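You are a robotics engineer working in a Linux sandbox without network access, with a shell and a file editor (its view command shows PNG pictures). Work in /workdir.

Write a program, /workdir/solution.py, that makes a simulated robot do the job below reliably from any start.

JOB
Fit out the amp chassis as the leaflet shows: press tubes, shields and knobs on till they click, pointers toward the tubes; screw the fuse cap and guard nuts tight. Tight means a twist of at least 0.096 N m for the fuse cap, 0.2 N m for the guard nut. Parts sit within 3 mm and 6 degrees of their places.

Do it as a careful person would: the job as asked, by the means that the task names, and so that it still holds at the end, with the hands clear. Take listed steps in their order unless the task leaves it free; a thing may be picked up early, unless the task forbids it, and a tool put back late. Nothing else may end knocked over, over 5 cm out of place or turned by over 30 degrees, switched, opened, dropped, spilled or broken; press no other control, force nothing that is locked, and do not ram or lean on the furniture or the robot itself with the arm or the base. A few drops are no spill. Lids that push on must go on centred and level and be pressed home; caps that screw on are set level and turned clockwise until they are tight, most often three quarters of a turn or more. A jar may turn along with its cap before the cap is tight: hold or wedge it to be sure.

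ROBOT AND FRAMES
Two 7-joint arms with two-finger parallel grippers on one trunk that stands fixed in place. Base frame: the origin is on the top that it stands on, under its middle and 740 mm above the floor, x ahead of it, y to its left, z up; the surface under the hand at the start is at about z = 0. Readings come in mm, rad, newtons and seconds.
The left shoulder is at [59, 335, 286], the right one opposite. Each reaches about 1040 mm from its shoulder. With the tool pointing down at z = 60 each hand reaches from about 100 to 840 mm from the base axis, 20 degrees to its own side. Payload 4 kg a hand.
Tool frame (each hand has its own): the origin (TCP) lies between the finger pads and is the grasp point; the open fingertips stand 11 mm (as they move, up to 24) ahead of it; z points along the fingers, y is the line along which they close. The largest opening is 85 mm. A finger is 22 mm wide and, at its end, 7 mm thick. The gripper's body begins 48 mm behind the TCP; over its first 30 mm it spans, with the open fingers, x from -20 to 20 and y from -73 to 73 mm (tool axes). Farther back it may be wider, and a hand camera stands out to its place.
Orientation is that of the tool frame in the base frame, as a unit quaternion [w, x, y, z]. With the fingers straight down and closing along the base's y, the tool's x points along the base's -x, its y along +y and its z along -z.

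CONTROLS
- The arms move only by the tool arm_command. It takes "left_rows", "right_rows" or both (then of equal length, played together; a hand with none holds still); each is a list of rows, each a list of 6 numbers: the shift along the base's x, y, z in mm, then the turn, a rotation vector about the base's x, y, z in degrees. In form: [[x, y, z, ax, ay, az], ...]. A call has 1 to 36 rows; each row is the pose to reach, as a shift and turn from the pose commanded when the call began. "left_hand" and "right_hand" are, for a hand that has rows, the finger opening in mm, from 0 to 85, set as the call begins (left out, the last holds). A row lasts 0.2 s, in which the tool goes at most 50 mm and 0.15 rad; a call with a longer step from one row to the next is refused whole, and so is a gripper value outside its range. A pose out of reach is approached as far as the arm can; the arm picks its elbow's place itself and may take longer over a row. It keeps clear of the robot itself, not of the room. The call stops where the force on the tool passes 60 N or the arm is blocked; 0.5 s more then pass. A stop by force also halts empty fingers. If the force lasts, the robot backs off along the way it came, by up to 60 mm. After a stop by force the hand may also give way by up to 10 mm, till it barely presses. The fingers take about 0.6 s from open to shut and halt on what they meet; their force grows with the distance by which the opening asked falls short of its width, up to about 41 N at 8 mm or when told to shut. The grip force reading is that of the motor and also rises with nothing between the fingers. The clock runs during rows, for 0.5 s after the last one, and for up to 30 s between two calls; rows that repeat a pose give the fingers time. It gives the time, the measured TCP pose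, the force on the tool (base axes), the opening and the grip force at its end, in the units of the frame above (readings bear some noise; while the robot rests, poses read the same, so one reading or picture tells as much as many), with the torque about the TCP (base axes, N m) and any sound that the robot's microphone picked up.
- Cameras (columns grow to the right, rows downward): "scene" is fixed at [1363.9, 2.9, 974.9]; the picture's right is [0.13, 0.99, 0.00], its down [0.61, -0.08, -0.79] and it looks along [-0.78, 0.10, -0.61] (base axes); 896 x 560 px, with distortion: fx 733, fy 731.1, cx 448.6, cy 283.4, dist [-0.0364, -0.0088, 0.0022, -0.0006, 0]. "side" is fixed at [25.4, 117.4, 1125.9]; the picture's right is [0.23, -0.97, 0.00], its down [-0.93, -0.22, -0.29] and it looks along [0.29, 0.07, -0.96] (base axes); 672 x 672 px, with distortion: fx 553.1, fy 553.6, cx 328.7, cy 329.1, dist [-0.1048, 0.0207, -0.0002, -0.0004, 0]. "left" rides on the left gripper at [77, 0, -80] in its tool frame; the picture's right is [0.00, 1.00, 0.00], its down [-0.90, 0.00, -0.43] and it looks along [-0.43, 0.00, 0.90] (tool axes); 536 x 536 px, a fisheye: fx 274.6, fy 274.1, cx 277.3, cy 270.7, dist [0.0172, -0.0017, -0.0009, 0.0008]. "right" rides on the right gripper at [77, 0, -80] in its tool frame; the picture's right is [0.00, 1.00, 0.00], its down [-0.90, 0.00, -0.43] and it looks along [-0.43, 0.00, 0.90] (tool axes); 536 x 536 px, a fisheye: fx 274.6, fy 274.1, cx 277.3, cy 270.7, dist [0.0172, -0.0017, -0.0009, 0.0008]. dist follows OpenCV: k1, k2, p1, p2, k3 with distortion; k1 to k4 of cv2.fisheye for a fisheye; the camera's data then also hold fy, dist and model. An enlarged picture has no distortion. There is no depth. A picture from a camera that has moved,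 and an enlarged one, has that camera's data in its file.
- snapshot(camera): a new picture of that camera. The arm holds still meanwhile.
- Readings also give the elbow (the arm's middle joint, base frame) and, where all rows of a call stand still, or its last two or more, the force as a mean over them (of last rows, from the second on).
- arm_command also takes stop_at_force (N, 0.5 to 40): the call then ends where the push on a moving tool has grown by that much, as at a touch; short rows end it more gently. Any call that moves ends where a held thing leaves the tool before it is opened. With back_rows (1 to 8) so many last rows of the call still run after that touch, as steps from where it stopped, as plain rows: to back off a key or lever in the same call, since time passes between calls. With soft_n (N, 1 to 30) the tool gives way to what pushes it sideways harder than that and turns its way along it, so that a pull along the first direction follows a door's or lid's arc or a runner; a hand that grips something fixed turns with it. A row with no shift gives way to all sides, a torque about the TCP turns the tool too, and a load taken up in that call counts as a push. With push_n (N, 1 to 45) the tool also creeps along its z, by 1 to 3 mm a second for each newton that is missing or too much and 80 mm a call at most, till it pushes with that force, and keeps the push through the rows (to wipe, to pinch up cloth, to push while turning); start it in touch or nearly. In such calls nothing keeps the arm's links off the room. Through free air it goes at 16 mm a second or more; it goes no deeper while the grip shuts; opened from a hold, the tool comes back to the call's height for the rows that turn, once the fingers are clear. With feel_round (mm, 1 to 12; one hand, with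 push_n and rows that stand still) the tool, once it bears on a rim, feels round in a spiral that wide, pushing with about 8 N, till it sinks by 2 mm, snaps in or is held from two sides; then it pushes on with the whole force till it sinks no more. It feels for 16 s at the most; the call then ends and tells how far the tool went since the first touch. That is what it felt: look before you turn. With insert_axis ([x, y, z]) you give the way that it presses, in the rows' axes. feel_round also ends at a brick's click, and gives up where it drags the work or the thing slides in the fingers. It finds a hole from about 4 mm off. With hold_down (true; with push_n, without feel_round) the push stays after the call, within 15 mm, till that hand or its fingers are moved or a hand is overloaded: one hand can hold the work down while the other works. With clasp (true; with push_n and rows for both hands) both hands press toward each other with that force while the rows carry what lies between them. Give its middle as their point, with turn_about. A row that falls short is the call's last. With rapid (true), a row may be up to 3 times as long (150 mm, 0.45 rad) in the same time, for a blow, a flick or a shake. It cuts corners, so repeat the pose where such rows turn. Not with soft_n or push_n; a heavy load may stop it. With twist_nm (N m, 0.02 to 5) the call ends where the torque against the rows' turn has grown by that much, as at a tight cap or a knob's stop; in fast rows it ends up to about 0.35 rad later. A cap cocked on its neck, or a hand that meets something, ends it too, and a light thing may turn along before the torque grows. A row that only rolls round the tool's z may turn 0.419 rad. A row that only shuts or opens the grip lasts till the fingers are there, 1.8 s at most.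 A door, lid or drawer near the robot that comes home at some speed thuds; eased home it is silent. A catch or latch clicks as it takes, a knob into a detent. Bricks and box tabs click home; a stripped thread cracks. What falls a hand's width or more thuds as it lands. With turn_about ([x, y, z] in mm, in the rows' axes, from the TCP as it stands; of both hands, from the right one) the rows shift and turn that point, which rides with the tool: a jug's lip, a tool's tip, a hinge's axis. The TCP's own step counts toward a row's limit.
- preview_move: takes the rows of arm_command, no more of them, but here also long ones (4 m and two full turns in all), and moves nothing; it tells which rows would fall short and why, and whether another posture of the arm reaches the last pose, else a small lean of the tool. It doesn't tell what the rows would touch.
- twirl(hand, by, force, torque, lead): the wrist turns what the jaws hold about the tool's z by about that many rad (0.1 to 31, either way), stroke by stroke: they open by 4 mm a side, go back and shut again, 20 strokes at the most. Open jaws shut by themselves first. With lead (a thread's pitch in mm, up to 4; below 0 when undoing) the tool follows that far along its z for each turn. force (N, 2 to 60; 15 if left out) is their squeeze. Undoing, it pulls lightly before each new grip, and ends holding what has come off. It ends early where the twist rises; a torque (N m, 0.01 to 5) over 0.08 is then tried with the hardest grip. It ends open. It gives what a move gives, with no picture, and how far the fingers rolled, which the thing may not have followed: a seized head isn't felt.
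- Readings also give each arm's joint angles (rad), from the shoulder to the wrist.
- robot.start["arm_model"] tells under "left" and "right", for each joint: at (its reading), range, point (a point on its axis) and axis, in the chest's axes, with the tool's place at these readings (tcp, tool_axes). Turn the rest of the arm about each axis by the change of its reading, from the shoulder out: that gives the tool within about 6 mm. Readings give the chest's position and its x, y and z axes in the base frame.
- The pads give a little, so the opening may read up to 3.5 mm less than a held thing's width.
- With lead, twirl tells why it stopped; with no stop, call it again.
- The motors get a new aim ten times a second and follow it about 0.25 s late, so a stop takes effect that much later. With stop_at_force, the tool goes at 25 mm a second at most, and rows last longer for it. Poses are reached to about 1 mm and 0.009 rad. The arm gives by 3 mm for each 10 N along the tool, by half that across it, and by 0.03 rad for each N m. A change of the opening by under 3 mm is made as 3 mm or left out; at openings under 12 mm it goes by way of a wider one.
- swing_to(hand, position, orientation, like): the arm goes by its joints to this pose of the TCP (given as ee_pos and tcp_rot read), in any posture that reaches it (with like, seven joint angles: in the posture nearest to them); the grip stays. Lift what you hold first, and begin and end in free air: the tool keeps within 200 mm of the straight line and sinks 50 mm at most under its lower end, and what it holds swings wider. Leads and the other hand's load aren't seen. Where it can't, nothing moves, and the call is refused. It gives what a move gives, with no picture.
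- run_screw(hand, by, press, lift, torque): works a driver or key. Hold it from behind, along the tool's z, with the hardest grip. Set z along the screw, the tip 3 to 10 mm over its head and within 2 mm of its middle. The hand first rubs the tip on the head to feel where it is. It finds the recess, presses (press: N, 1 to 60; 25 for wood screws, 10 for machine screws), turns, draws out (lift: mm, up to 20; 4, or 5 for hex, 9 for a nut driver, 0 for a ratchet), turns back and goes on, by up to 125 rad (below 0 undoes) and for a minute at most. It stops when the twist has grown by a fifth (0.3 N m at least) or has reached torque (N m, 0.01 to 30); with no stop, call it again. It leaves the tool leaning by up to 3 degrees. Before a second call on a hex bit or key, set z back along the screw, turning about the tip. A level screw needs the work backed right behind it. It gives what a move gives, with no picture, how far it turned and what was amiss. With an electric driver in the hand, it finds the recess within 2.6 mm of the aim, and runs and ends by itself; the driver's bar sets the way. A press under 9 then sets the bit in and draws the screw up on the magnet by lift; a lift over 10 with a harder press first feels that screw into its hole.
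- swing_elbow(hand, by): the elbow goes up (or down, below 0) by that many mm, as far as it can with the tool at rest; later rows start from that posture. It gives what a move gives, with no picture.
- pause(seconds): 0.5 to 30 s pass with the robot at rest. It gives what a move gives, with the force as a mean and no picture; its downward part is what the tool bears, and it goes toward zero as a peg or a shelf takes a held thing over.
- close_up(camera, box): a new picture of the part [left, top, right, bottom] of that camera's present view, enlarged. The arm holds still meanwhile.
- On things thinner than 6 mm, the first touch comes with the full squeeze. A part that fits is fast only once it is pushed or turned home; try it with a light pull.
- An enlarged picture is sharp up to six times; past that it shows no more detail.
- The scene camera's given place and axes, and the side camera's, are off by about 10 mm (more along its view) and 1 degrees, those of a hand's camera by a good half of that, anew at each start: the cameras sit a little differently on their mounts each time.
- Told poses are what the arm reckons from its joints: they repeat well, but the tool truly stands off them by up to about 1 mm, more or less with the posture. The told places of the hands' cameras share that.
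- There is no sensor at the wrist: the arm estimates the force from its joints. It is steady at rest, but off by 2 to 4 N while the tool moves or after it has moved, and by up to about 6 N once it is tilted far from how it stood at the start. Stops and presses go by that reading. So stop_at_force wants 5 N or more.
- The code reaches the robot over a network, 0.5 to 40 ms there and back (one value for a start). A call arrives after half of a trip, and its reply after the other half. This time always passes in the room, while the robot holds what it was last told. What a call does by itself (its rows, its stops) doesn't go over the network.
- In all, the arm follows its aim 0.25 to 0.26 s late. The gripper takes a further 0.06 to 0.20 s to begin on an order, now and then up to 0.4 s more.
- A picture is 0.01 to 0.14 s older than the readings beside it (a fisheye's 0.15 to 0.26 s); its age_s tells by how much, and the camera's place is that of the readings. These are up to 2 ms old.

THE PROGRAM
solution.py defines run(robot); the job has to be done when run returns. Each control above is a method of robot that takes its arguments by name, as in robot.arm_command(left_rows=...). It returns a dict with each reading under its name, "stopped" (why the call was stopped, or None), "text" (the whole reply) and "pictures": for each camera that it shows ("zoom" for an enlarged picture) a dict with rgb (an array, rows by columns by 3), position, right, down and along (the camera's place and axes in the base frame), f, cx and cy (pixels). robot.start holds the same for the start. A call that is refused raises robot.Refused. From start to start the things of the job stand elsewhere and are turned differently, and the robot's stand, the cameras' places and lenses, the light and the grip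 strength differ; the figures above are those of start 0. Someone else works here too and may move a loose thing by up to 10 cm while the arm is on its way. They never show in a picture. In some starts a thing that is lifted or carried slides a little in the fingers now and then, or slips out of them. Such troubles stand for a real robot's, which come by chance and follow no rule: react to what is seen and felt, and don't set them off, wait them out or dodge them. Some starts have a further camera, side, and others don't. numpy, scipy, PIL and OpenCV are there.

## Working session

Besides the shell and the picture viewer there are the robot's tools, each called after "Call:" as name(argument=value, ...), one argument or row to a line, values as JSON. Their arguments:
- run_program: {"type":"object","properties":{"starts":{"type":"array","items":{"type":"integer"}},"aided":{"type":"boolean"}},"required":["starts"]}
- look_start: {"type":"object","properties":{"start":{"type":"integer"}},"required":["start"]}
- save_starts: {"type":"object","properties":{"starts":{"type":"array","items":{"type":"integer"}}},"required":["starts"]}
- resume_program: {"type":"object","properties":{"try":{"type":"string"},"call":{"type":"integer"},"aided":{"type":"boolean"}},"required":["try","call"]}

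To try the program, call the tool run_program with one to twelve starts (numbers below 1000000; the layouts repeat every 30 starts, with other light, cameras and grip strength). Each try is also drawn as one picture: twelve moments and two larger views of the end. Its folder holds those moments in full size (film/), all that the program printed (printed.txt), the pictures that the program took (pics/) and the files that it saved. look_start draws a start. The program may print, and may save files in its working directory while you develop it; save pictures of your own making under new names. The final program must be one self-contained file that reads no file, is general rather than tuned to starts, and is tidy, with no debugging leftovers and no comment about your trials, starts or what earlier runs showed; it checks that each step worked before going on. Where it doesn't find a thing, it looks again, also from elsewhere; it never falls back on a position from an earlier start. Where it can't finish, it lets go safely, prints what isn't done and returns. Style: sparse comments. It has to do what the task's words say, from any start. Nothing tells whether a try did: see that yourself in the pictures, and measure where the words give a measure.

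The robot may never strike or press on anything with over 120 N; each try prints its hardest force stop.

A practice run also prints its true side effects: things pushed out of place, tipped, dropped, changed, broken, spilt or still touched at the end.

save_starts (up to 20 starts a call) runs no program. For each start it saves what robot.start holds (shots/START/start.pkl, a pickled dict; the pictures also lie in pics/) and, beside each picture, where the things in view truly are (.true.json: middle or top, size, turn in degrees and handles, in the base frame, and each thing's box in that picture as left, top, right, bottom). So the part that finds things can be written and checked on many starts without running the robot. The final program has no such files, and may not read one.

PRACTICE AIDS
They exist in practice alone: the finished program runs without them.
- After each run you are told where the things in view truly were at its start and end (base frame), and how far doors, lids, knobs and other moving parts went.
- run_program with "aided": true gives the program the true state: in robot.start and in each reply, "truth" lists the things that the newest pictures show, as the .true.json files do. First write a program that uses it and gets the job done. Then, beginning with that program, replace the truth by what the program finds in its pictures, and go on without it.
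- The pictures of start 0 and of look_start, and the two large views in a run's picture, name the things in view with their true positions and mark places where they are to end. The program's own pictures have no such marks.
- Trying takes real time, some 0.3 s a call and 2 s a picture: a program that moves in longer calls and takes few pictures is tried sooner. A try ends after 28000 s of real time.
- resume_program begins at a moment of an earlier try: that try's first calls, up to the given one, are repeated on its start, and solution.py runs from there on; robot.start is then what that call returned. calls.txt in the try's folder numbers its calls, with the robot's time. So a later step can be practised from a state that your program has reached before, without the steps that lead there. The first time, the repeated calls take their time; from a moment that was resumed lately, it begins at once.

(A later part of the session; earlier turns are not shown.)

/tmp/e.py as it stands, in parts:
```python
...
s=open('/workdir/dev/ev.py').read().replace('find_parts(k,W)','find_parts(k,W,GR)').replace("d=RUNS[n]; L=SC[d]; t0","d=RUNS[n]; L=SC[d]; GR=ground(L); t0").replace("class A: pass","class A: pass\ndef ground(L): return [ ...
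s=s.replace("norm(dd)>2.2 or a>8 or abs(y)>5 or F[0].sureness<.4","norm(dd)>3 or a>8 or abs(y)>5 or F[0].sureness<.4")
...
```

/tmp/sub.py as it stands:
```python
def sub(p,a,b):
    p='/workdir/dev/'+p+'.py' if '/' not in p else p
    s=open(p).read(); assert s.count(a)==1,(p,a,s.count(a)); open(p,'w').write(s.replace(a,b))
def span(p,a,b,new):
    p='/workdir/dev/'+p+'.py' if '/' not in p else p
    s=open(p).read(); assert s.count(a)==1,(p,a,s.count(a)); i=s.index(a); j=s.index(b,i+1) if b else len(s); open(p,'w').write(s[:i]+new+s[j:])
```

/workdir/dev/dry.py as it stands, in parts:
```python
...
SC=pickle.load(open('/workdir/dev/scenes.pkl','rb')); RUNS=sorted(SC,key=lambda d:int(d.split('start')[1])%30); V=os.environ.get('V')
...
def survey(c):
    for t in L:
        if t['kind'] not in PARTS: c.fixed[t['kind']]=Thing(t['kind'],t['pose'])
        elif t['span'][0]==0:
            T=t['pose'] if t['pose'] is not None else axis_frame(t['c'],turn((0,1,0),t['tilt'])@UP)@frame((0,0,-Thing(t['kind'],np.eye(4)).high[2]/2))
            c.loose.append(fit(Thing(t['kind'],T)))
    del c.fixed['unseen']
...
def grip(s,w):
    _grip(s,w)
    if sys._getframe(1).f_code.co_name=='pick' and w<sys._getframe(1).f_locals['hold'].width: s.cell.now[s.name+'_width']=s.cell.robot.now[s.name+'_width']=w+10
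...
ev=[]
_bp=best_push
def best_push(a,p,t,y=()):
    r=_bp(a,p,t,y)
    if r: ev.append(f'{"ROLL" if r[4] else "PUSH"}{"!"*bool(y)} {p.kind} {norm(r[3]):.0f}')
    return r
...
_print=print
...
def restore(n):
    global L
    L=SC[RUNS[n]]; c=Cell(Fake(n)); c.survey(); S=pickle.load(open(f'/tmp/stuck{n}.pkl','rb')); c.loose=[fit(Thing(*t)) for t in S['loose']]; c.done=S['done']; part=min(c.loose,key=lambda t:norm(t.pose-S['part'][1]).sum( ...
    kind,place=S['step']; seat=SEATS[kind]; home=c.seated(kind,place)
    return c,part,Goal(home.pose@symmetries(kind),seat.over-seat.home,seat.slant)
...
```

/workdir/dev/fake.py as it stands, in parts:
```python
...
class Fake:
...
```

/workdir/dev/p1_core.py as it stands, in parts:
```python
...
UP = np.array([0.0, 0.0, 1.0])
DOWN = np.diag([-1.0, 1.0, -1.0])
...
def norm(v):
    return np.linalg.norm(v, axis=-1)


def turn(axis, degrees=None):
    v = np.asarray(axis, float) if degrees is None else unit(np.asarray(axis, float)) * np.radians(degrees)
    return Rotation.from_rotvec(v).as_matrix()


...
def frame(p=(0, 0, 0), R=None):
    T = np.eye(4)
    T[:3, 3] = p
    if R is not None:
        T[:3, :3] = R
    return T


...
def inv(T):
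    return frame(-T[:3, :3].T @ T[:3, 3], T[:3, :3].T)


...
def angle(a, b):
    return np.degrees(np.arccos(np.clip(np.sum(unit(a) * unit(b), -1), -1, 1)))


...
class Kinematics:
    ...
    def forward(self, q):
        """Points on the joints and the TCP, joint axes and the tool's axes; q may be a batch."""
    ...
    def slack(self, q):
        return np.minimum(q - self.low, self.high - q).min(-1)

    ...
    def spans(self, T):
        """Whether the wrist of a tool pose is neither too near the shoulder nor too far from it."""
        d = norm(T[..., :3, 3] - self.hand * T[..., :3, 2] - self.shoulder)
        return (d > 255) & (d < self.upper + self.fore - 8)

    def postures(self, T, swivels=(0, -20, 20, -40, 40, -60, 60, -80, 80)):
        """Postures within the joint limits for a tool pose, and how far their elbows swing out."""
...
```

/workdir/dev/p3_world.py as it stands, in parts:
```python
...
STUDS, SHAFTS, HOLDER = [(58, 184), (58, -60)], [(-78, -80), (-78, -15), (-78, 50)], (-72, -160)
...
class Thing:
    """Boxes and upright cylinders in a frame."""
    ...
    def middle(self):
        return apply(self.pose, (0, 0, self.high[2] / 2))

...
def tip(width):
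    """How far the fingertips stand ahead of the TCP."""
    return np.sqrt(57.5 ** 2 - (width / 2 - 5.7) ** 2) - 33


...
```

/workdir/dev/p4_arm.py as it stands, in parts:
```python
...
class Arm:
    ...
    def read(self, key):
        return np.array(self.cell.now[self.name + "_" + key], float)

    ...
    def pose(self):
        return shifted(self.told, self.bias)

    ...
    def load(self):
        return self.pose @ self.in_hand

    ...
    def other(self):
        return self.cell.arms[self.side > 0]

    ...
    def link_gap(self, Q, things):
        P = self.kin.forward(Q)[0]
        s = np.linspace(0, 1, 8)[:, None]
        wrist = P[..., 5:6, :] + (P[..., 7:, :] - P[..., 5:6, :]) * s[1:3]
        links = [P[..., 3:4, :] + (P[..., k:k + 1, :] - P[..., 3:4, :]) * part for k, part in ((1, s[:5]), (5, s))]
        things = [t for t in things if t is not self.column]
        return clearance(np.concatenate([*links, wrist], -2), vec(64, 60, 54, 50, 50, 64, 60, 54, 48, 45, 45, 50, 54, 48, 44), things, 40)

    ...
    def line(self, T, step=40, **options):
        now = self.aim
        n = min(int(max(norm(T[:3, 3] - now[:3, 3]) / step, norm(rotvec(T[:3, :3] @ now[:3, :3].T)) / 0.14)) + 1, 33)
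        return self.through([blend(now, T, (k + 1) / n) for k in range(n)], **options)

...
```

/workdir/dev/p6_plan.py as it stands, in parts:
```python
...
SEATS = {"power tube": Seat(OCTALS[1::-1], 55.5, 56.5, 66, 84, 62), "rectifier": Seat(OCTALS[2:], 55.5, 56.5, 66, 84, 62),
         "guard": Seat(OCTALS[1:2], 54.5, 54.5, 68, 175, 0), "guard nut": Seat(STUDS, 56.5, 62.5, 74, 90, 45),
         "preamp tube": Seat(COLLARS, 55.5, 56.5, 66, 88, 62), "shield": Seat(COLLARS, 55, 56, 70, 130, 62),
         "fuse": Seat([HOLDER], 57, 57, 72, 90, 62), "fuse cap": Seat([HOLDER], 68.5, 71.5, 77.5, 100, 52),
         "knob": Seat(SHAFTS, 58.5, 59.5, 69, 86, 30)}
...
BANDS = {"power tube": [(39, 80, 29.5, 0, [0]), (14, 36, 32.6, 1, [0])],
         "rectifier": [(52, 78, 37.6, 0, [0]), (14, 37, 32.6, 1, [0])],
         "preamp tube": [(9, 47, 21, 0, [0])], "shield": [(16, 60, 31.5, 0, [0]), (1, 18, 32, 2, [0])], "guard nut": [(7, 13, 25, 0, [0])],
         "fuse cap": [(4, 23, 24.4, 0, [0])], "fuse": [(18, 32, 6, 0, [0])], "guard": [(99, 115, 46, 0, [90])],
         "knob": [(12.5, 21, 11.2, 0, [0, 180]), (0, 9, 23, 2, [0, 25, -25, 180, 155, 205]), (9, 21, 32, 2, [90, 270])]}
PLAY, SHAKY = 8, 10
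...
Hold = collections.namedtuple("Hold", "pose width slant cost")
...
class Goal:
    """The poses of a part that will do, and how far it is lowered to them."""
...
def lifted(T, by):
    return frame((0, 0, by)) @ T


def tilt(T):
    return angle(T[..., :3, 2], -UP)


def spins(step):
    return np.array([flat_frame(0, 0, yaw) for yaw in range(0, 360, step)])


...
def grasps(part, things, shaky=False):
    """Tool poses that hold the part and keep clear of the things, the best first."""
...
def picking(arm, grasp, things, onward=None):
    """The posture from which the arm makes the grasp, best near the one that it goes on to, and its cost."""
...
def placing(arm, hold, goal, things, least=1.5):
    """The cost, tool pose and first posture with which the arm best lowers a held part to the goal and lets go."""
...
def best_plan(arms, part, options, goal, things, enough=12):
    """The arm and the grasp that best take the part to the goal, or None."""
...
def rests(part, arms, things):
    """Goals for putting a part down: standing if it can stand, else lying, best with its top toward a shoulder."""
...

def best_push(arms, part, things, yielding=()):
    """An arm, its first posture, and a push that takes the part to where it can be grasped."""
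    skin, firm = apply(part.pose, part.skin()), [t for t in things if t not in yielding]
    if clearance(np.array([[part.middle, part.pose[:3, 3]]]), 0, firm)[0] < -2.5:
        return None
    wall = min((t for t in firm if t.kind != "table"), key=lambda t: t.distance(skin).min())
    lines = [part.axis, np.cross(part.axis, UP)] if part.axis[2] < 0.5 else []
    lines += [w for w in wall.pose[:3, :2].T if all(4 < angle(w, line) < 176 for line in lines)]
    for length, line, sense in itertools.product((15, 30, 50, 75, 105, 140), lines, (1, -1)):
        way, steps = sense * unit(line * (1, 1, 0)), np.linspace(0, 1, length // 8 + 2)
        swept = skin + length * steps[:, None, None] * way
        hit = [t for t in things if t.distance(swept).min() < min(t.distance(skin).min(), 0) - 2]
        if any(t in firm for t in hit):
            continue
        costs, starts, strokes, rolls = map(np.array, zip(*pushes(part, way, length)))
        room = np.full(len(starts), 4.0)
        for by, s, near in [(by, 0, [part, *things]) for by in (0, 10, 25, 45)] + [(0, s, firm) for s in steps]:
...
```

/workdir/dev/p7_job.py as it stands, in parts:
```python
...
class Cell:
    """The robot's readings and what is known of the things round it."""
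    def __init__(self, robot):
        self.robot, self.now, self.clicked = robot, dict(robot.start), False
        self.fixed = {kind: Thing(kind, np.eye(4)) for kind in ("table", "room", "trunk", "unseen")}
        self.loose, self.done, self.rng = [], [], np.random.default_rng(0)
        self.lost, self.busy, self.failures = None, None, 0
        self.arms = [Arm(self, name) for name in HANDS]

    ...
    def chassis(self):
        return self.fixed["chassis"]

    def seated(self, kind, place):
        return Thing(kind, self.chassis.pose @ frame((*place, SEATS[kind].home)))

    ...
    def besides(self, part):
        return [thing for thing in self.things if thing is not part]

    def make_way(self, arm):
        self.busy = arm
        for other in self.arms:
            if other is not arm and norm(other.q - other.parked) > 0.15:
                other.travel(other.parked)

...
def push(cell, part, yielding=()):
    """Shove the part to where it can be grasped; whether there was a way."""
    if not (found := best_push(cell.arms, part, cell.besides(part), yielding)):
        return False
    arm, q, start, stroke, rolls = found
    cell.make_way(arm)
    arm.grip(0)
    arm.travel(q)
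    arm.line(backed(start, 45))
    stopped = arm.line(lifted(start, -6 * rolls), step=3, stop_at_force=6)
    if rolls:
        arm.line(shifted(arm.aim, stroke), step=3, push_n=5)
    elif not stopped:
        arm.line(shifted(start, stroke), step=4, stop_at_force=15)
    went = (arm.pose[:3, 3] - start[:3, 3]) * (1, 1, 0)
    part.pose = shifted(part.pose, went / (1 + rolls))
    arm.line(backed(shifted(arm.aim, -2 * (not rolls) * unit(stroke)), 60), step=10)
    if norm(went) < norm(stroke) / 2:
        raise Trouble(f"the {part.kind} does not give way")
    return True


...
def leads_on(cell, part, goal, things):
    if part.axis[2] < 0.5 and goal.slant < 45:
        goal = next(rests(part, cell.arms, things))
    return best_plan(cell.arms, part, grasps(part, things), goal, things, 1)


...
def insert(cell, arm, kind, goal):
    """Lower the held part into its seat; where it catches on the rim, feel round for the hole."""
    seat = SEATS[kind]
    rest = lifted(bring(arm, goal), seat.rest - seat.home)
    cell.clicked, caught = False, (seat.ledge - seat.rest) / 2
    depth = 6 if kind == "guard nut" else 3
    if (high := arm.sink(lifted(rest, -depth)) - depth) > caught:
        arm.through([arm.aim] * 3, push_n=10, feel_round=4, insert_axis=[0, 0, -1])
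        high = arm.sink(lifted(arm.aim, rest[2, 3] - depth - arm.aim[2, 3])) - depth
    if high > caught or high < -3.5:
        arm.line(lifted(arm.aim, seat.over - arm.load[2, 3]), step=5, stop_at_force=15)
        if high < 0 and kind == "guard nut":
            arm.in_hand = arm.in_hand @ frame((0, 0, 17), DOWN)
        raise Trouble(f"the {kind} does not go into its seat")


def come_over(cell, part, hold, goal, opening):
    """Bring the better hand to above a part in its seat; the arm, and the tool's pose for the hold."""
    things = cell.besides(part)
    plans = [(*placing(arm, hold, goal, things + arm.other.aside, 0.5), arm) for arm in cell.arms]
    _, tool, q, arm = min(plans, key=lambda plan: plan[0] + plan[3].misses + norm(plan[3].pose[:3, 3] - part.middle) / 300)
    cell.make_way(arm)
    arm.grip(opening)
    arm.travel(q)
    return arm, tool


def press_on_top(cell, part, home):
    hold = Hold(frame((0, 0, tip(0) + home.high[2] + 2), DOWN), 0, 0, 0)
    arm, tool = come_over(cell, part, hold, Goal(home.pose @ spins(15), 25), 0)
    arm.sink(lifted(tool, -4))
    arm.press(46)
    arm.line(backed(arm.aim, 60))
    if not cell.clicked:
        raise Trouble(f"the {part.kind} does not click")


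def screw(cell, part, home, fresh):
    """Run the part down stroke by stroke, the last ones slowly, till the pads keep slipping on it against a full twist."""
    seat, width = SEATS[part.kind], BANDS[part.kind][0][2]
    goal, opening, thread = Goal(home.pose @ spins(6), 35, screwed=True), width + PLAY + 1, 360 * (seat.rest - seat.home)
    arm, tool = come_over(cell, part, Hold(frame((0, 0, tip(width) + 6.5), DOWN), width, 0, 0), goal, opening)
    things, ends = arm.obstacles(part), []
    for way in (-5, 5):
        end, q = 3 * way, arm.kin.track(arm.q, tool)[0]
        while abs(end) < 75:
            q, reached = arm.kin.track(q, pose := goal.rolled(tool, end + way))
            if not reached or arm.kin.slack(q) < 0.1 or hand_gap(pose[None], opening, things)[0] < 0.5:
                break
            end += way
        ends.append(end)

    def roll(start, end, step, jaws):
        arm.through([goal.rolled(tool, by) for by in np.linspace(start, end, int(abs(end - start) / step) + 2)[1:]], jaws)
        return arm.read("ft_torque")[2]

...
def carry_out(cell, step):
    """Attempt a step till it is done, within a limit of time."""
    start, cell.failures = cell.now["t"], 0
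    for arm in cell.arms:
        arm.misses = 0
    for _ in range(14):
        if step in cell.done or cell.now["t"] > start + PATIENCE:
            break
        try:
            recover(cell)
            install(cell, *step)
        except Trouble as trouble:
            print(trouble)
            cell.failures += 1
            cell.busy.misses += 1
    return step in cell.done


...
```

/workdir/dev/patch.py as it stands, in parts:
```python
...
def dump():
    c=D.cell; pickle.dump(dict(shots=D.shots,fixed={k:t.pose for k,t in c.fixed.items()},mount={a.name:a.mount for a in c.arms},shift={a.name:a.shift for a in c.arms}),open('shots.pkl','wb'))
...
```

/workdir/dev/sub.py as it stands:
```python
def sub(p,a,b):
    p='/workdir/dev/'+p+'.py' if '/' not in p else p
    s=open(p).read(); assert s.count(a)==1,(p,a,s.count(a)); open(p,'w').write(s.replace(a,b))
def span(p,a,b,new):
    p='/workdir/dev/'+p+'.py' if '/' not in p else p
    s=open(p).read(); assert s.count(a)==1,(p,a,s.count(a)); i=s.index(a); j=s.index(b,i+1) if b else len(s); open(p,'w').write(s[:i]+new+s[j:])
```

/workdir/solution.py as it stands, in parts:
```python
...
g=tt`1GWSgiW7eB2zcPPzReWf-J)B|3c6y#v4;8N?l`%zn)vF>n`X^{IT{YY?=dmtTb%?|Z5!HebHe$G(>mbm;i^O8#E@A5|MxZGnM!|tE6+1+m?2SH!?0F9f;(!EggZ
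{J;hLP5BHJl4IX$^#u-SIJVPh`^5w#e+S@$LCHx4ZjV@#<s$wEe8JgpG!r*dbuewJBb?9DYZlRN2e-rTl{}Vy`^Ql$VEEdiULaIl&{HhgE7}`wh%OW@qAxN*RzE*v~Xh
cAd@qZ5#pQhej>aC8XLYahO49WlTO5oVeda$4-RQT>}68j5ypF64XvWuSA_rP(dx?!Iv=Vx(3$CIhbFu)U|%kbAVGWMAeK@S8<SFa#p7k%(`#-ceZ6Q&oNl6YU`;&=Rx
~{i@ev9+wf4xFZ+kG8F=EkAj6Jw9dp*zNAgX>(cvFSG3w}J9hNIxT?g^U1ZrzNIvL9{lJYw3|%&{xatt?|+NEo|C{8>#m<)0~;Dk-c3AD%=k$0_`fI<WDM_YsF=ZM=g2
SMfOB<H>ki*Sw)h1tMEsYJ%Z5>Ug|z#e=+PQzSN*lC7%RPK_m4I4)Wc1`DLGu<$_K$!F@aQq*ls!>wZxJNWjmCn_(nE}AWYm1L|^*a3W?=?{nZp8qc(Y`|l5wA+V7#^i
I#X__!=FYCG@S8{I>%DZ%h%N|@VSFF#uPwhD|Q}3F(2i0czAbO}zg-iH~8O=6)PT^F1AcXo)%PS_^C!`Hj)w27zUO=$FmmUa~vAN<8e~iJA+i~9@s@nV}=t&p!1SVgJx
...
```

```bash
cd /workdir; cat > /tmp/t1.py <<'EOF'
import sys; sys.argv=['x']
exec(open('/workdir/dev/dry.py').read())
for n in range(30):
    L=SC[RUNS[n]]; c=Cell(Fake(n)); c.survey(); c.loose=[]; c.done=[(k,p) for k,s in SEATS.items() for p in s.places if k not in('fuse cap','knob')]
    out=[]
    for kind,place in (('fuse cap',HOLDER),('guard nut',STUDS[0]),('guard nut',STUDS[1])):
        home=c.seated(kind,place); width=BANDS[kind][0][2]
        if kind=='guard nut': c.done=c.done[:4]
        goal=Goal(home.pose@spins(6),35,screwed=True); hold=Hold(frame((0,0,tip(width)+6.5),DOWN),width,0,0)
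        out.append((home.middle[:2],[round(placing(a,hold,goal,c.things+a.other.aside,.5)[0],1) for a in c.arms]))
    _print(n,*[f'{m} {[float(x) for x in v]}' for m,v in out])
EOF
python3 /tmp/t1.py
```

```text
0 [253. -90.] [1.1, 1.2] [383. 254.] [2.3, 2.5] [383.  10.] [3.1, 3.4]
1 [ 253. -240.] [1.2, inf] [383. 104.] [2.4, 2.6] [ 383. -140.] [3.0, 3.4]
2 [203. -90.] [1.1, 1.5] [333. 254.] [2.7, 2.5] [333.  10.] [3.1, 3.6]
3 [ 254. -198.] [1.1, 1.8] [373. 150.] [2.2, 2.5] [381. -94.] [3.1, 3.4]
4 [ 253. -340.] [1.1, inf] [383.   4.] [3.6, 2.7] [ 383. -240.] [2.6, 3.3]
5 [ 254. -145.] [1.2, 1.5] [391. 196.] [2.3, 2.4] [386. -48.] [3.0, 3.4]
6 [ 253. -240.] [1.3, inf] [383. 104.] [3.5, 2.5] [ 383. -140.] [2.7, 3.4]
7 [ 261. -134.] [1.1, 1.3] [387. 212.] [2.2, 2.5] [390. -32.] [3.1, 3.4]
8 [ 253. -140.] [1.1, 1.5] [383. 204.] [2.3, 2.5] [383. -40.] [3.1, 3.4]
9 [ 253. -340.] [1.2, inf] [383.   4.] [3.5, 3.1] [ 383. -240.] [2.6, 2.4]
10 [ 253. -240.] [1.2, inf] [383. 104.] [3.5, 2.5] [ 383. -140.] [2.7, 3.4]
11 [ 270. -249.] [1.3, 2.2] [394.  97.] [3.5, 2.5] [ 399. -147.] [2.7, 3.4]
12 [262. -42.] [1.1, 0.8] [393. 302.] [2.4, inf] [393.  58.] [3.1, 3.5]
13 [ 206. -191.] [1.1, inf] [338. 153.] [2.2, 2.4] [337. -91.] [3.1, 3.4]
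14 [ 271. -231.] [1.4, 1.8] [402. 113.] [3.6, 2.5] [ 402. -131.] [2.7, 3.4]
15 [ 192. -142.] [1.1, 1.9] [337. 195.] [2.5, 2.5] [326. -48.] [3.1, 3.5]
16 [253. -40.] [1.1, 0.9] [383. 304.] [2.4, 2.9] [383.  60.] [3.1, 3.6]
17 [ 260. -233.] [1.4, inf] [421.  98.] [3.6, 2.5] [ 398. -145.] [2.7, 3.4]
18 [203. -90.] [1.2, 1.3] [333. 254.] [2.8, 2.5] [333.  10.] [3.1, 3.5]
19 [ 203. -190.] [1.2, inf] [333. 154.] [2.3, 2.5] [333. -90.] [3.1, 3.4]
20 [ 261. -328.] [1.1, inf] [405.  11.] [3.5, 2.6] [ 395. -233.] [2.6, 3.3]
21 [ 252. -190.] [1.1, 1.8] [384. 154.] [2.2, 2.5] [383. -90.] [3.1, 3.4]
22 [ 262. -352.] [inf, inf] [390.  -7.] [3.5, 2.7] [ 391. -251.] [2.7, 3.3]
23 [ 254. -139.] [1.1, 1.4] [406. 196.] [2.3, 2.4] [390. -47.] [3.1, 3.4]
24 [182.  -6.] [1.2, 1.4] [310. 339.] [3.1, inf] [311.  95.] [3.1, 3.8]
25 [253. -90.] [1.1, 1.2] [383. 254.] [2.3, 2.5] [383.  10.] [3.1, 3.4]
26 [ 253. -140.] [1.2, 1.5] [383. 204.] [2.2, 2.4] [383. -40.] [3.0, 3.4]
27 [408.  65.] [1.4, 0.9] [ 269. -275.] [2.8, inf] [276. -32.] [3.5, 2.6]
28 [ 262. -228.] [1.6, 1.9] [387. 118.] [3.6, 2.5] [ 390. -126.] [2.8, 3.4]
29 [ 253. -240.] [1.1, inf] [383. 104.] [2.3, 2.6] [ 383. -140.] [3.1, 3.4]
```

```bash
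cd /workdir; grep -h -A1 PROBE runs/019*/log.txt | cut -c1-330 | head -24; cat > /tmp/t1.py <<'EOF'
import sys; sys.argv=['x']
exec(open('/workdir/dev/dry.py').read())
for n in (9,20,22):
    L=SC[RUNS[n]]; c=Cell(Fake(n)); c.survey(); c.loose=[]; a=c.arms[0]
    home=c.seated('fuse cap',HOLDER); T=home.pose@inv(frame((0,0,tip(24)+6.5),DOWN))
    Q,sw=a.kin.postures(T); Q=Q[Q[:,1]>-.5]; P=a.kin.forward(Q)[0]
    _print(n,T[:3,3],a.kin.hand,a.kin.upper,a.kin.fore,a.kin.high,norm(T[:3,3]+UP*a.kin.hand-c.arms[1].kin.shoulder))
    for q,p in list(zip(Q,P))[:9]: _print('  el',p[3],'wr',p[5],[round(float(a.link_gap(q[None],[t])[0])) for t in [*a.other.aside,a.other.column,c.fixed['trunk']]])
_print(np.degrees(c.arms[1].parked),c.arms[1].kin.forward(c.arms[1].parked)[0][[1,3,5,7]])
EOF
python3 /tmp/t1.py
```

```text
356 876 PROBE right (260, 0, 200) 0 right hand would fall short: row 34, 35, 36 (row 34: the arm would meet the robot's body; short by 3.0 mm and 0.0 rad; no clear posture reaches the last pose from here; it does with the tool turned by [-0.192, 0.192, 0.0] rad about the base axes) 
   MINE [(21, 38, 40), (23, 26, 40), (25, 14, 34), (27, 2, 27)]
--
357 890 PROBE right (260, 0, 200) 90 every row is in reach 
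   MINE [(1, 60, 39), (21, 60, 38), (23, 60, 34), (25, 49, 30), (27, 37, 22), (29, 25, 15), (31, 13, 8)]
--
358 896 PROBE right (260, 0, 200) 180 every row is in reach 
   MINE [(25, 60, 38), (27, 48, 30), (29, 36, 23), (31, 24, 14), (33, 12, 3)]
--
359 901 PROBE right (260, 0, 200) 270 every row is in reach 
   MINE [(24, 55, 38), (26, 43, 30), (28, 31, 22), (30, 19, 15), (32, 7, 7)]
--
360 907 PROBE right (260, 0, 60) 0 right hand would fall short: row 29, 30, 31, 32, 33, 34, 35, 36 (row 29: the arm would meet the robot's body; short by 8.0 mm and 0.0 rad; no clear posture reaches the last pose from here) 
   MINE [(1, 60, 10), (3, 60, 4)]
--
361 921 PROBE right (260, 0, 60) 90 right hand would fall short: row 31, 32, 33, 34, 35, 36 (row 31: the arm would meet the robot's body; short by 5.0 mm and 0.0 rad; no clear posture reaches the last pose from here) 
   MINE [(1, 60, 12), (3, 60, 6), (5, 60, 1)]
--
362 927 PROBE right (260, 0, 60) 180 right hand would fall short: row 35, 36 (row 35: the arm would meet the robot's body; short by 8.0 mm and 0.0 rad; no clear posture reaches the last pose from here) 
   MINE [(1, 60, 6)]
--
363 932 PROBE right (260, 0, 60) 270 right hand would fall short: row 31, 32, 33, 34, 35, 36 (row 31: the arm would meet the robot's body; short by 5.0 mm and 0.0 rad; no clear posture reaches the last pose from here) 
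   MINE [(1, 60, 6)]
--
9 [ 253. -340.   99.] 309.499991477976 420.72717285240685 314.394976719424 [3. 2. 3. 3. 3. 2. 3.] 228.5367071905532
  el [172. -39. 454.] wr [ 252. -340.  409.] [40, 40, 40, 40, 40, 40]
  el [205. -30. 450.] wr [ 252. -338.  413.] [40, 40, 40, 40, 40, 40]
  el [141. -51. 446.] wr [ 253. -342.  404.] [40, 40, 40, 40, 40, 40]
  el [234. -23. 435.] wr [ 253. -336.  417.] [40, 40, 40, 40, 40, 40]
  el [114. -63. 427.] wr [ 255. -343.  401.] [40, 40, 40, 40, 40, 40]
  el [258. -20. 411.] wr [ 256. -334.  419.] [40, 40, 40, 40, 40, 40]
  el [ 96. -74. 400.] wr [ 259. -343.  398.] [40, 40, 40, 40, 40, 32]
  el [273. -21. 380.] wr [ 260. -333.  421.] [40, 40, 40, 40, 40, 40]
  el [ 88. -82. 368.] wr [ 263. -342.  396.] [40, 40, 40, 40, 40, 25]
20 [ 261. -328.   99.] 309.5000211509922 420.82050456178 314.3483749561244 [3. 2. 3. 3. 3. 2. 3.] 236.13643185491065
  el [176. -31. 468.] wr [ 260. -328.  409.] [40, 40, 40, 40, 40, 40]
  el [213. -19. 463.] wr [ 260. -326.  413.] [40, 40, 40, 40, 40, 40]
  el [140. -45. 459.] wr [ 262. -330.  404.] [40, 40, 40, 40, 40, 40]
  el [247. -11. 446.] wr [ 262. -324.  417.] [40, 40, 40, 40, 40, 40]
  el [110. -59. 438.] wr [ 264. -331.  401.] [40, 40, 40, 40, 40, 40]
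  el [274.  -8. 418.] wr [ 265. -322.  420.] [40, 40, 40, 40, 40, 40]
  el [ 90. -72. 407.] wr [ 268. -331.  398.] [40, 40, 40, 40, 40, 26]
  el [290.  -9. 383.] wr [ 268. -320.  421.] [40, 40, 40, 40, 40, 40]
  el [ 81. -82. 370.] wr [ 272. -330.  396.] [40, 40, 40, 40, 40, 19]
22 [ 262. -352.   99.] 309.5001011799203 420.7916522491561 314.318433077034 [3. 2. 3. 3. 3. 2. 3.] 237.4298014208346
  el [178. -50. 424.] wr [ 261. -352.  409.] [40, 40, 40, 40, 40, 40]
  el [201. -42. 422.] wr [ 261. -351.  413.] [40, 40, 40, 40, 40, 40]
  el [156. -58. 418.] wr [ 262. -354.  404.] [40, 40, 40, 40, 40, 40]
  el [222. -37. 412.] wr [ 263. -349.  417.] [40, 40, 40, 40, 40, 40]
  el [139. -66. 404.] wr [ 264. -354.  400.] [40, 40, 40, 40, 40, 40]
  el [239. -35. 396.] wr [ 266. -347.  419.] [40, 40, 40, 40, 40, 40]
  el [127. -74. 385.] wr [ 268. -354.  398.] [40, 40, 40, 40, 40, 40]
  el [250. -35. 374.] wr [ 270. -346.  421.] [40, 40, 40, 40, 40, 40]
  el [122. -79. 362.] wr [ 272. -353.  396.] [40, 40, 40, 40, 40, 40]
[-127.   15.  -63.   80.   13.   93.  155.] [[  56. -327.  286.]
 [  -7. -406.  694.]
 [ 132. -688.  712.]
 [ 132. -688.  403.]]
```

```bash
cd /workdir; cat > /tmp/ed3.py <<'EOF'
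exec(open('/workdir/dev/sub.py').read())
sub('p7_job', '''def come_over(cell, part, hold, goal, opening):
    """Bring the better hand to above a part in its seat; the arm, and the tool's pose for the hold."""
    things = cell.besides(part)
    plans = [(*placing(arm, hold, goal, things + arm.other.aside, 0.5), arm) for arm in cell.arms]
    _, tool, q, arm = min(plans, key=lambda plan: plan[0] + plan[3].misses + norm(plan[3].pose[:3, 3] - part.middle) / 300)
    cell.make_way(arm)
    arm.grip(opening)
''', '''def come_over(cell, part, goal, level, width):
    """Bring the better hand to above a part in its seat; the arm, and the tool's pose with the fingertips at a level on the part."""
    things, plans = cell.besides(part), []
    for arm, slant in itertools.product(cell.arms, (0, 9, -9)):
        hold = Hold(frame((0, 0, tip(width)), turn((0, 1, 0), slant)) @ frame((0, 0, level), DOWN), width, 0, 0)
        cost, tool, q = placing(arm, hold, goal, things + arm.other.aside, 0.5)
        plans.append((cost + abs(slant) / 3 + arm.misses + norm(arm.pose[:3, 3] - part.middle) / 300, arm, tool, q))
    _, arm, tool, q = min(plans, key=lambda plan: plan[0])
    cell.make_way(arm)
    arm.grip(width and width + PLAY + 1)
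''')
sub('p7_job', '''    hold = Hold(frame((0, 0, tip(0) + home.high[2] + 2), DOWN), 0, 0, 0)
    arm, tool = come_over(cell, part, hold, Goal(home.pose @ spins(15), 25), 0)
''', '''    arm, tool = come_over(cell, part, Goal(home.pose @ spins(15), 25), home.high[2] + 2, 0)
''')
sub('p7_job', 'come_over(cell, part, Hold(frame((0, 0, tip(width) + 6.5), DOWN), width, 0, 0), goal, opening)', 'come_over(cell, part, goal, 6.5, width)')
sub('p7_job', 'if not reached or arm.kin.slack(q) < 0.1 or hand_gap', 'if not (reached and arm.kin.spans(pose)) or arm.kin.slack(q) < 0.1 or hand_gap')
sub('p7_job', '''    if high > caught or high < -3.5:
        arm.line(lifted(arm.aim, seat.over - arm.load[2, 3]), step=5, stop_at_force=15)
        if high < 0 and kind == "guard nut":
            arm.in_hand = arm.in_hand @ frame((0, 0, 17), DOWN)
''', '''    # A nut that is upside down goes too deep.
    if flipped := kind == "guard nut" and high < -2.5:
        arm.in_hand = arm.in_hand @ frame((0, 0, 17), DOWN)
    if flipped or high > caught:
        arm.line(lifted(rest, goal.rise), step=5, stop_at_force=15)
''')
sub('p6_plan', 'def best_push(arms, part, things, yielding=()):', 'def best_push(arms, part, things, yielding, before):')
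sub('p6_plan', '''a push that takes the part to where it can be grasped."""''', '''a push that takes the part to where it can be grasped; longer after pushes before."""''')
sub('p6_plan', 'itertools.product((15, 30, 50, 75, 105, 140), lines, (1, -1))', 'itertools.product(np.roll((15, 30, 50, 75, 105, 140), -before), lines, (1, -1))')
sub('p7_job', '''best_push(cell.arms, part, cell.besides(part), yielding)):
        return False
    arm, q, start, stroke, rolls = found
''', '''best_push(cell.arms, part, cell.besides(part), yielding, cell.pushes)):
        return False
    arm, q, start, stroke, rolls = found
    cell.pushes += 1
''')
sub('p7_job', 'self.lost, self.busy, self.failures = None, None, 0', 'self.lost, self.busy, self.failures, self.pushes = None, None, 0, 0')
sub('p7_job', 'start, cell.failures = cell.now["t"], 0', 'start, cell.failures, cell.pushes = cell.now["t"], 0, 0')
sub('dry', '''def best_push(a,p,t,y=()):
    r=_bp(a,p,t,y)
''', '''def best_push(a,p,t,y,b):
    r=_bp(a,p,t,y,b)
    if V and r: ev.append(f'{p.middle} {r[3]}'); pickle.dump(dict(part=(p.kind,p.pose),loose=[(t.kind,t.pose) for t in a[0].cell.loose],done=a[0].cell.done,step=(p.kind,SEATS[p.kind].places[-1])),open(f'/tmp/stuck{n}.pkl','wb'))
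''')
EOF
python3 /tmp/ed3.py; (V=1 python3 dev/dry.py 22 > /tmp/d0.txt & V=1 python3 dev/dry.py 18 > /tmp/d1.txt; wait); tail -n 4 /tmp/d0.txt | cut -c1-900; echo; tail -n 4 /tmp/d1.txt | cut -c1-500
```

```text
 knob right s15 w11.2 c5.0; 
 knob right s15 w11.2 c4.4; 
 knob right s52 w32 c7.3; PUT knob t0>0 [ 171. -428.   11.] > [ 310. -512.    8.]; 
 knob right s0 w11.2 c3.5

 fuse right s0 w6 c2.9; 
 fuse cap right s0 w24.4 c2.3; 
 knob left s0 w11.2 c3.4; 
 knob right s0 w11.2 c2.6; [ 258. -156.   13.] [18.  0.  0.]; PUSH knob 18; [ 276. -156.   13.] [-33.  -0.  -0.]; PUSH knob 33; [ 243. -156.   13.] [-53.  -0.  -0.]; PUSH knob 53; [ 190. -156.   13.] [81.  0.  0.]; PUSH knob 81; [ 271. -156.   13.] [108.   0.   0.]; PUSH knob 108; [ 379. -156.   13.] [-143.   -0.   -0.]; PUSH knob 143; [ 236. -156.   13.] [21.  0.  0.]; PUSH knob 21; [ 257. -156.   13.] [-33.  -0.  -0.]; PUSH knob 33; [ 224. -156.   13.] [-53.  -0.  -0.]; PUSH knob 53; [ 171. -1
```

```bash
cd /workdir; cat > /tmp/t1.py <<'EOF'
import sys; sys.argv=['x']
exec(open('/workdir/dev/dry.py').read())
n=18; c,part,goal=restore(n); part.pose[0,3]=258
_print(part.pose.round(2),angle(part.axis,UP),c.chassis.pose[:2,3],c.fixed['parts tray'].pose[:2,3])
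G=c.grasps(part); _print(len(G),collections.Counter((g.hold.width,g.hold.slant,round(float(tilt(g.tool)))) for g in G))
th=c.besides(part)
_print([(g.hold.width,g.hold.slant,a.name) for g in G[:60] for a in c.arms if picking(a,g,th+a.other.aside)[1]<np.inf])
for r in itertools.islice(rests(part,c.arms,th),0,40,3):
    p=best_plan(c.arms,part,G,r,th,6); _print(r.poses[0,:3,3],angle(r.poses[0,:3,2],UP),p and (p.arm.name,p.grasp.hold.width), p and bool(leads_on(c,Thing('knob',r.poses[0]),goal,th)))
EOF
python3 /tmp/t1.py
```

```text
[[  -0.    0.    1.  258.]
 [   0.   -1.    0. -156.]
 [   1.    0.    0.   13.]
 [   0.    0.    0.    1.]] 89.99999999990999 [275.  70.] [ 314. -270.]
8 Counter({(np.float64(21.0), 180, 45): 4, (np.float64(21.0), 180, 0): 4})
[(np.float64(21.0), 180, 'left'), (np.float64(21.0), 180, 'right'), (np.float64(21.0), 180, 'left'), (np.float64(21.0), 180, 'right'), (np.float64(21.0), 180, 'left'), (np.float64(21.0), 180, 'right'), (np.float64(21.0), 180, 'left'), (np.float64(21.0), 180, 'right')]
[ 210. -230.    8.] 0.00011459665254114654 None None
[430. -10.   0.] 0.00011459665254114654 None None
[ 219. -224.   20.] 89.99999999990999 ('left', np.float64(21.0)) False
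[438.  -3.  12.] 89.99999999990999 ('right', np.float64(21.0)) False
[ 211. -219.   20.] 89.99999999990999 ('left', np.float64(21.0)) False
[430.   1.  11.] 89.99999999990999 ('right', np.float64(21.0)) False
[ 220. -233.   20.] 89.99999999990999 ('left', np.float64(21.0)) False
[440. -11.  12.] 89.99999999990999 ('left', np.float64(21.0)) False
[ 203. -222.   20.] 89.99999999990999 ('left', np.float64(21.0)) False
[422.  -3.  12.] 89.99999999990999 ('left', np.float64(21.0)) False
[ 214. -239.   20.] 89.99999999990999 ('left', np.float64(21.0)) False
[435. -19.  11.] 89.99999999990999 ('left', np.float64(21.0)) False
```

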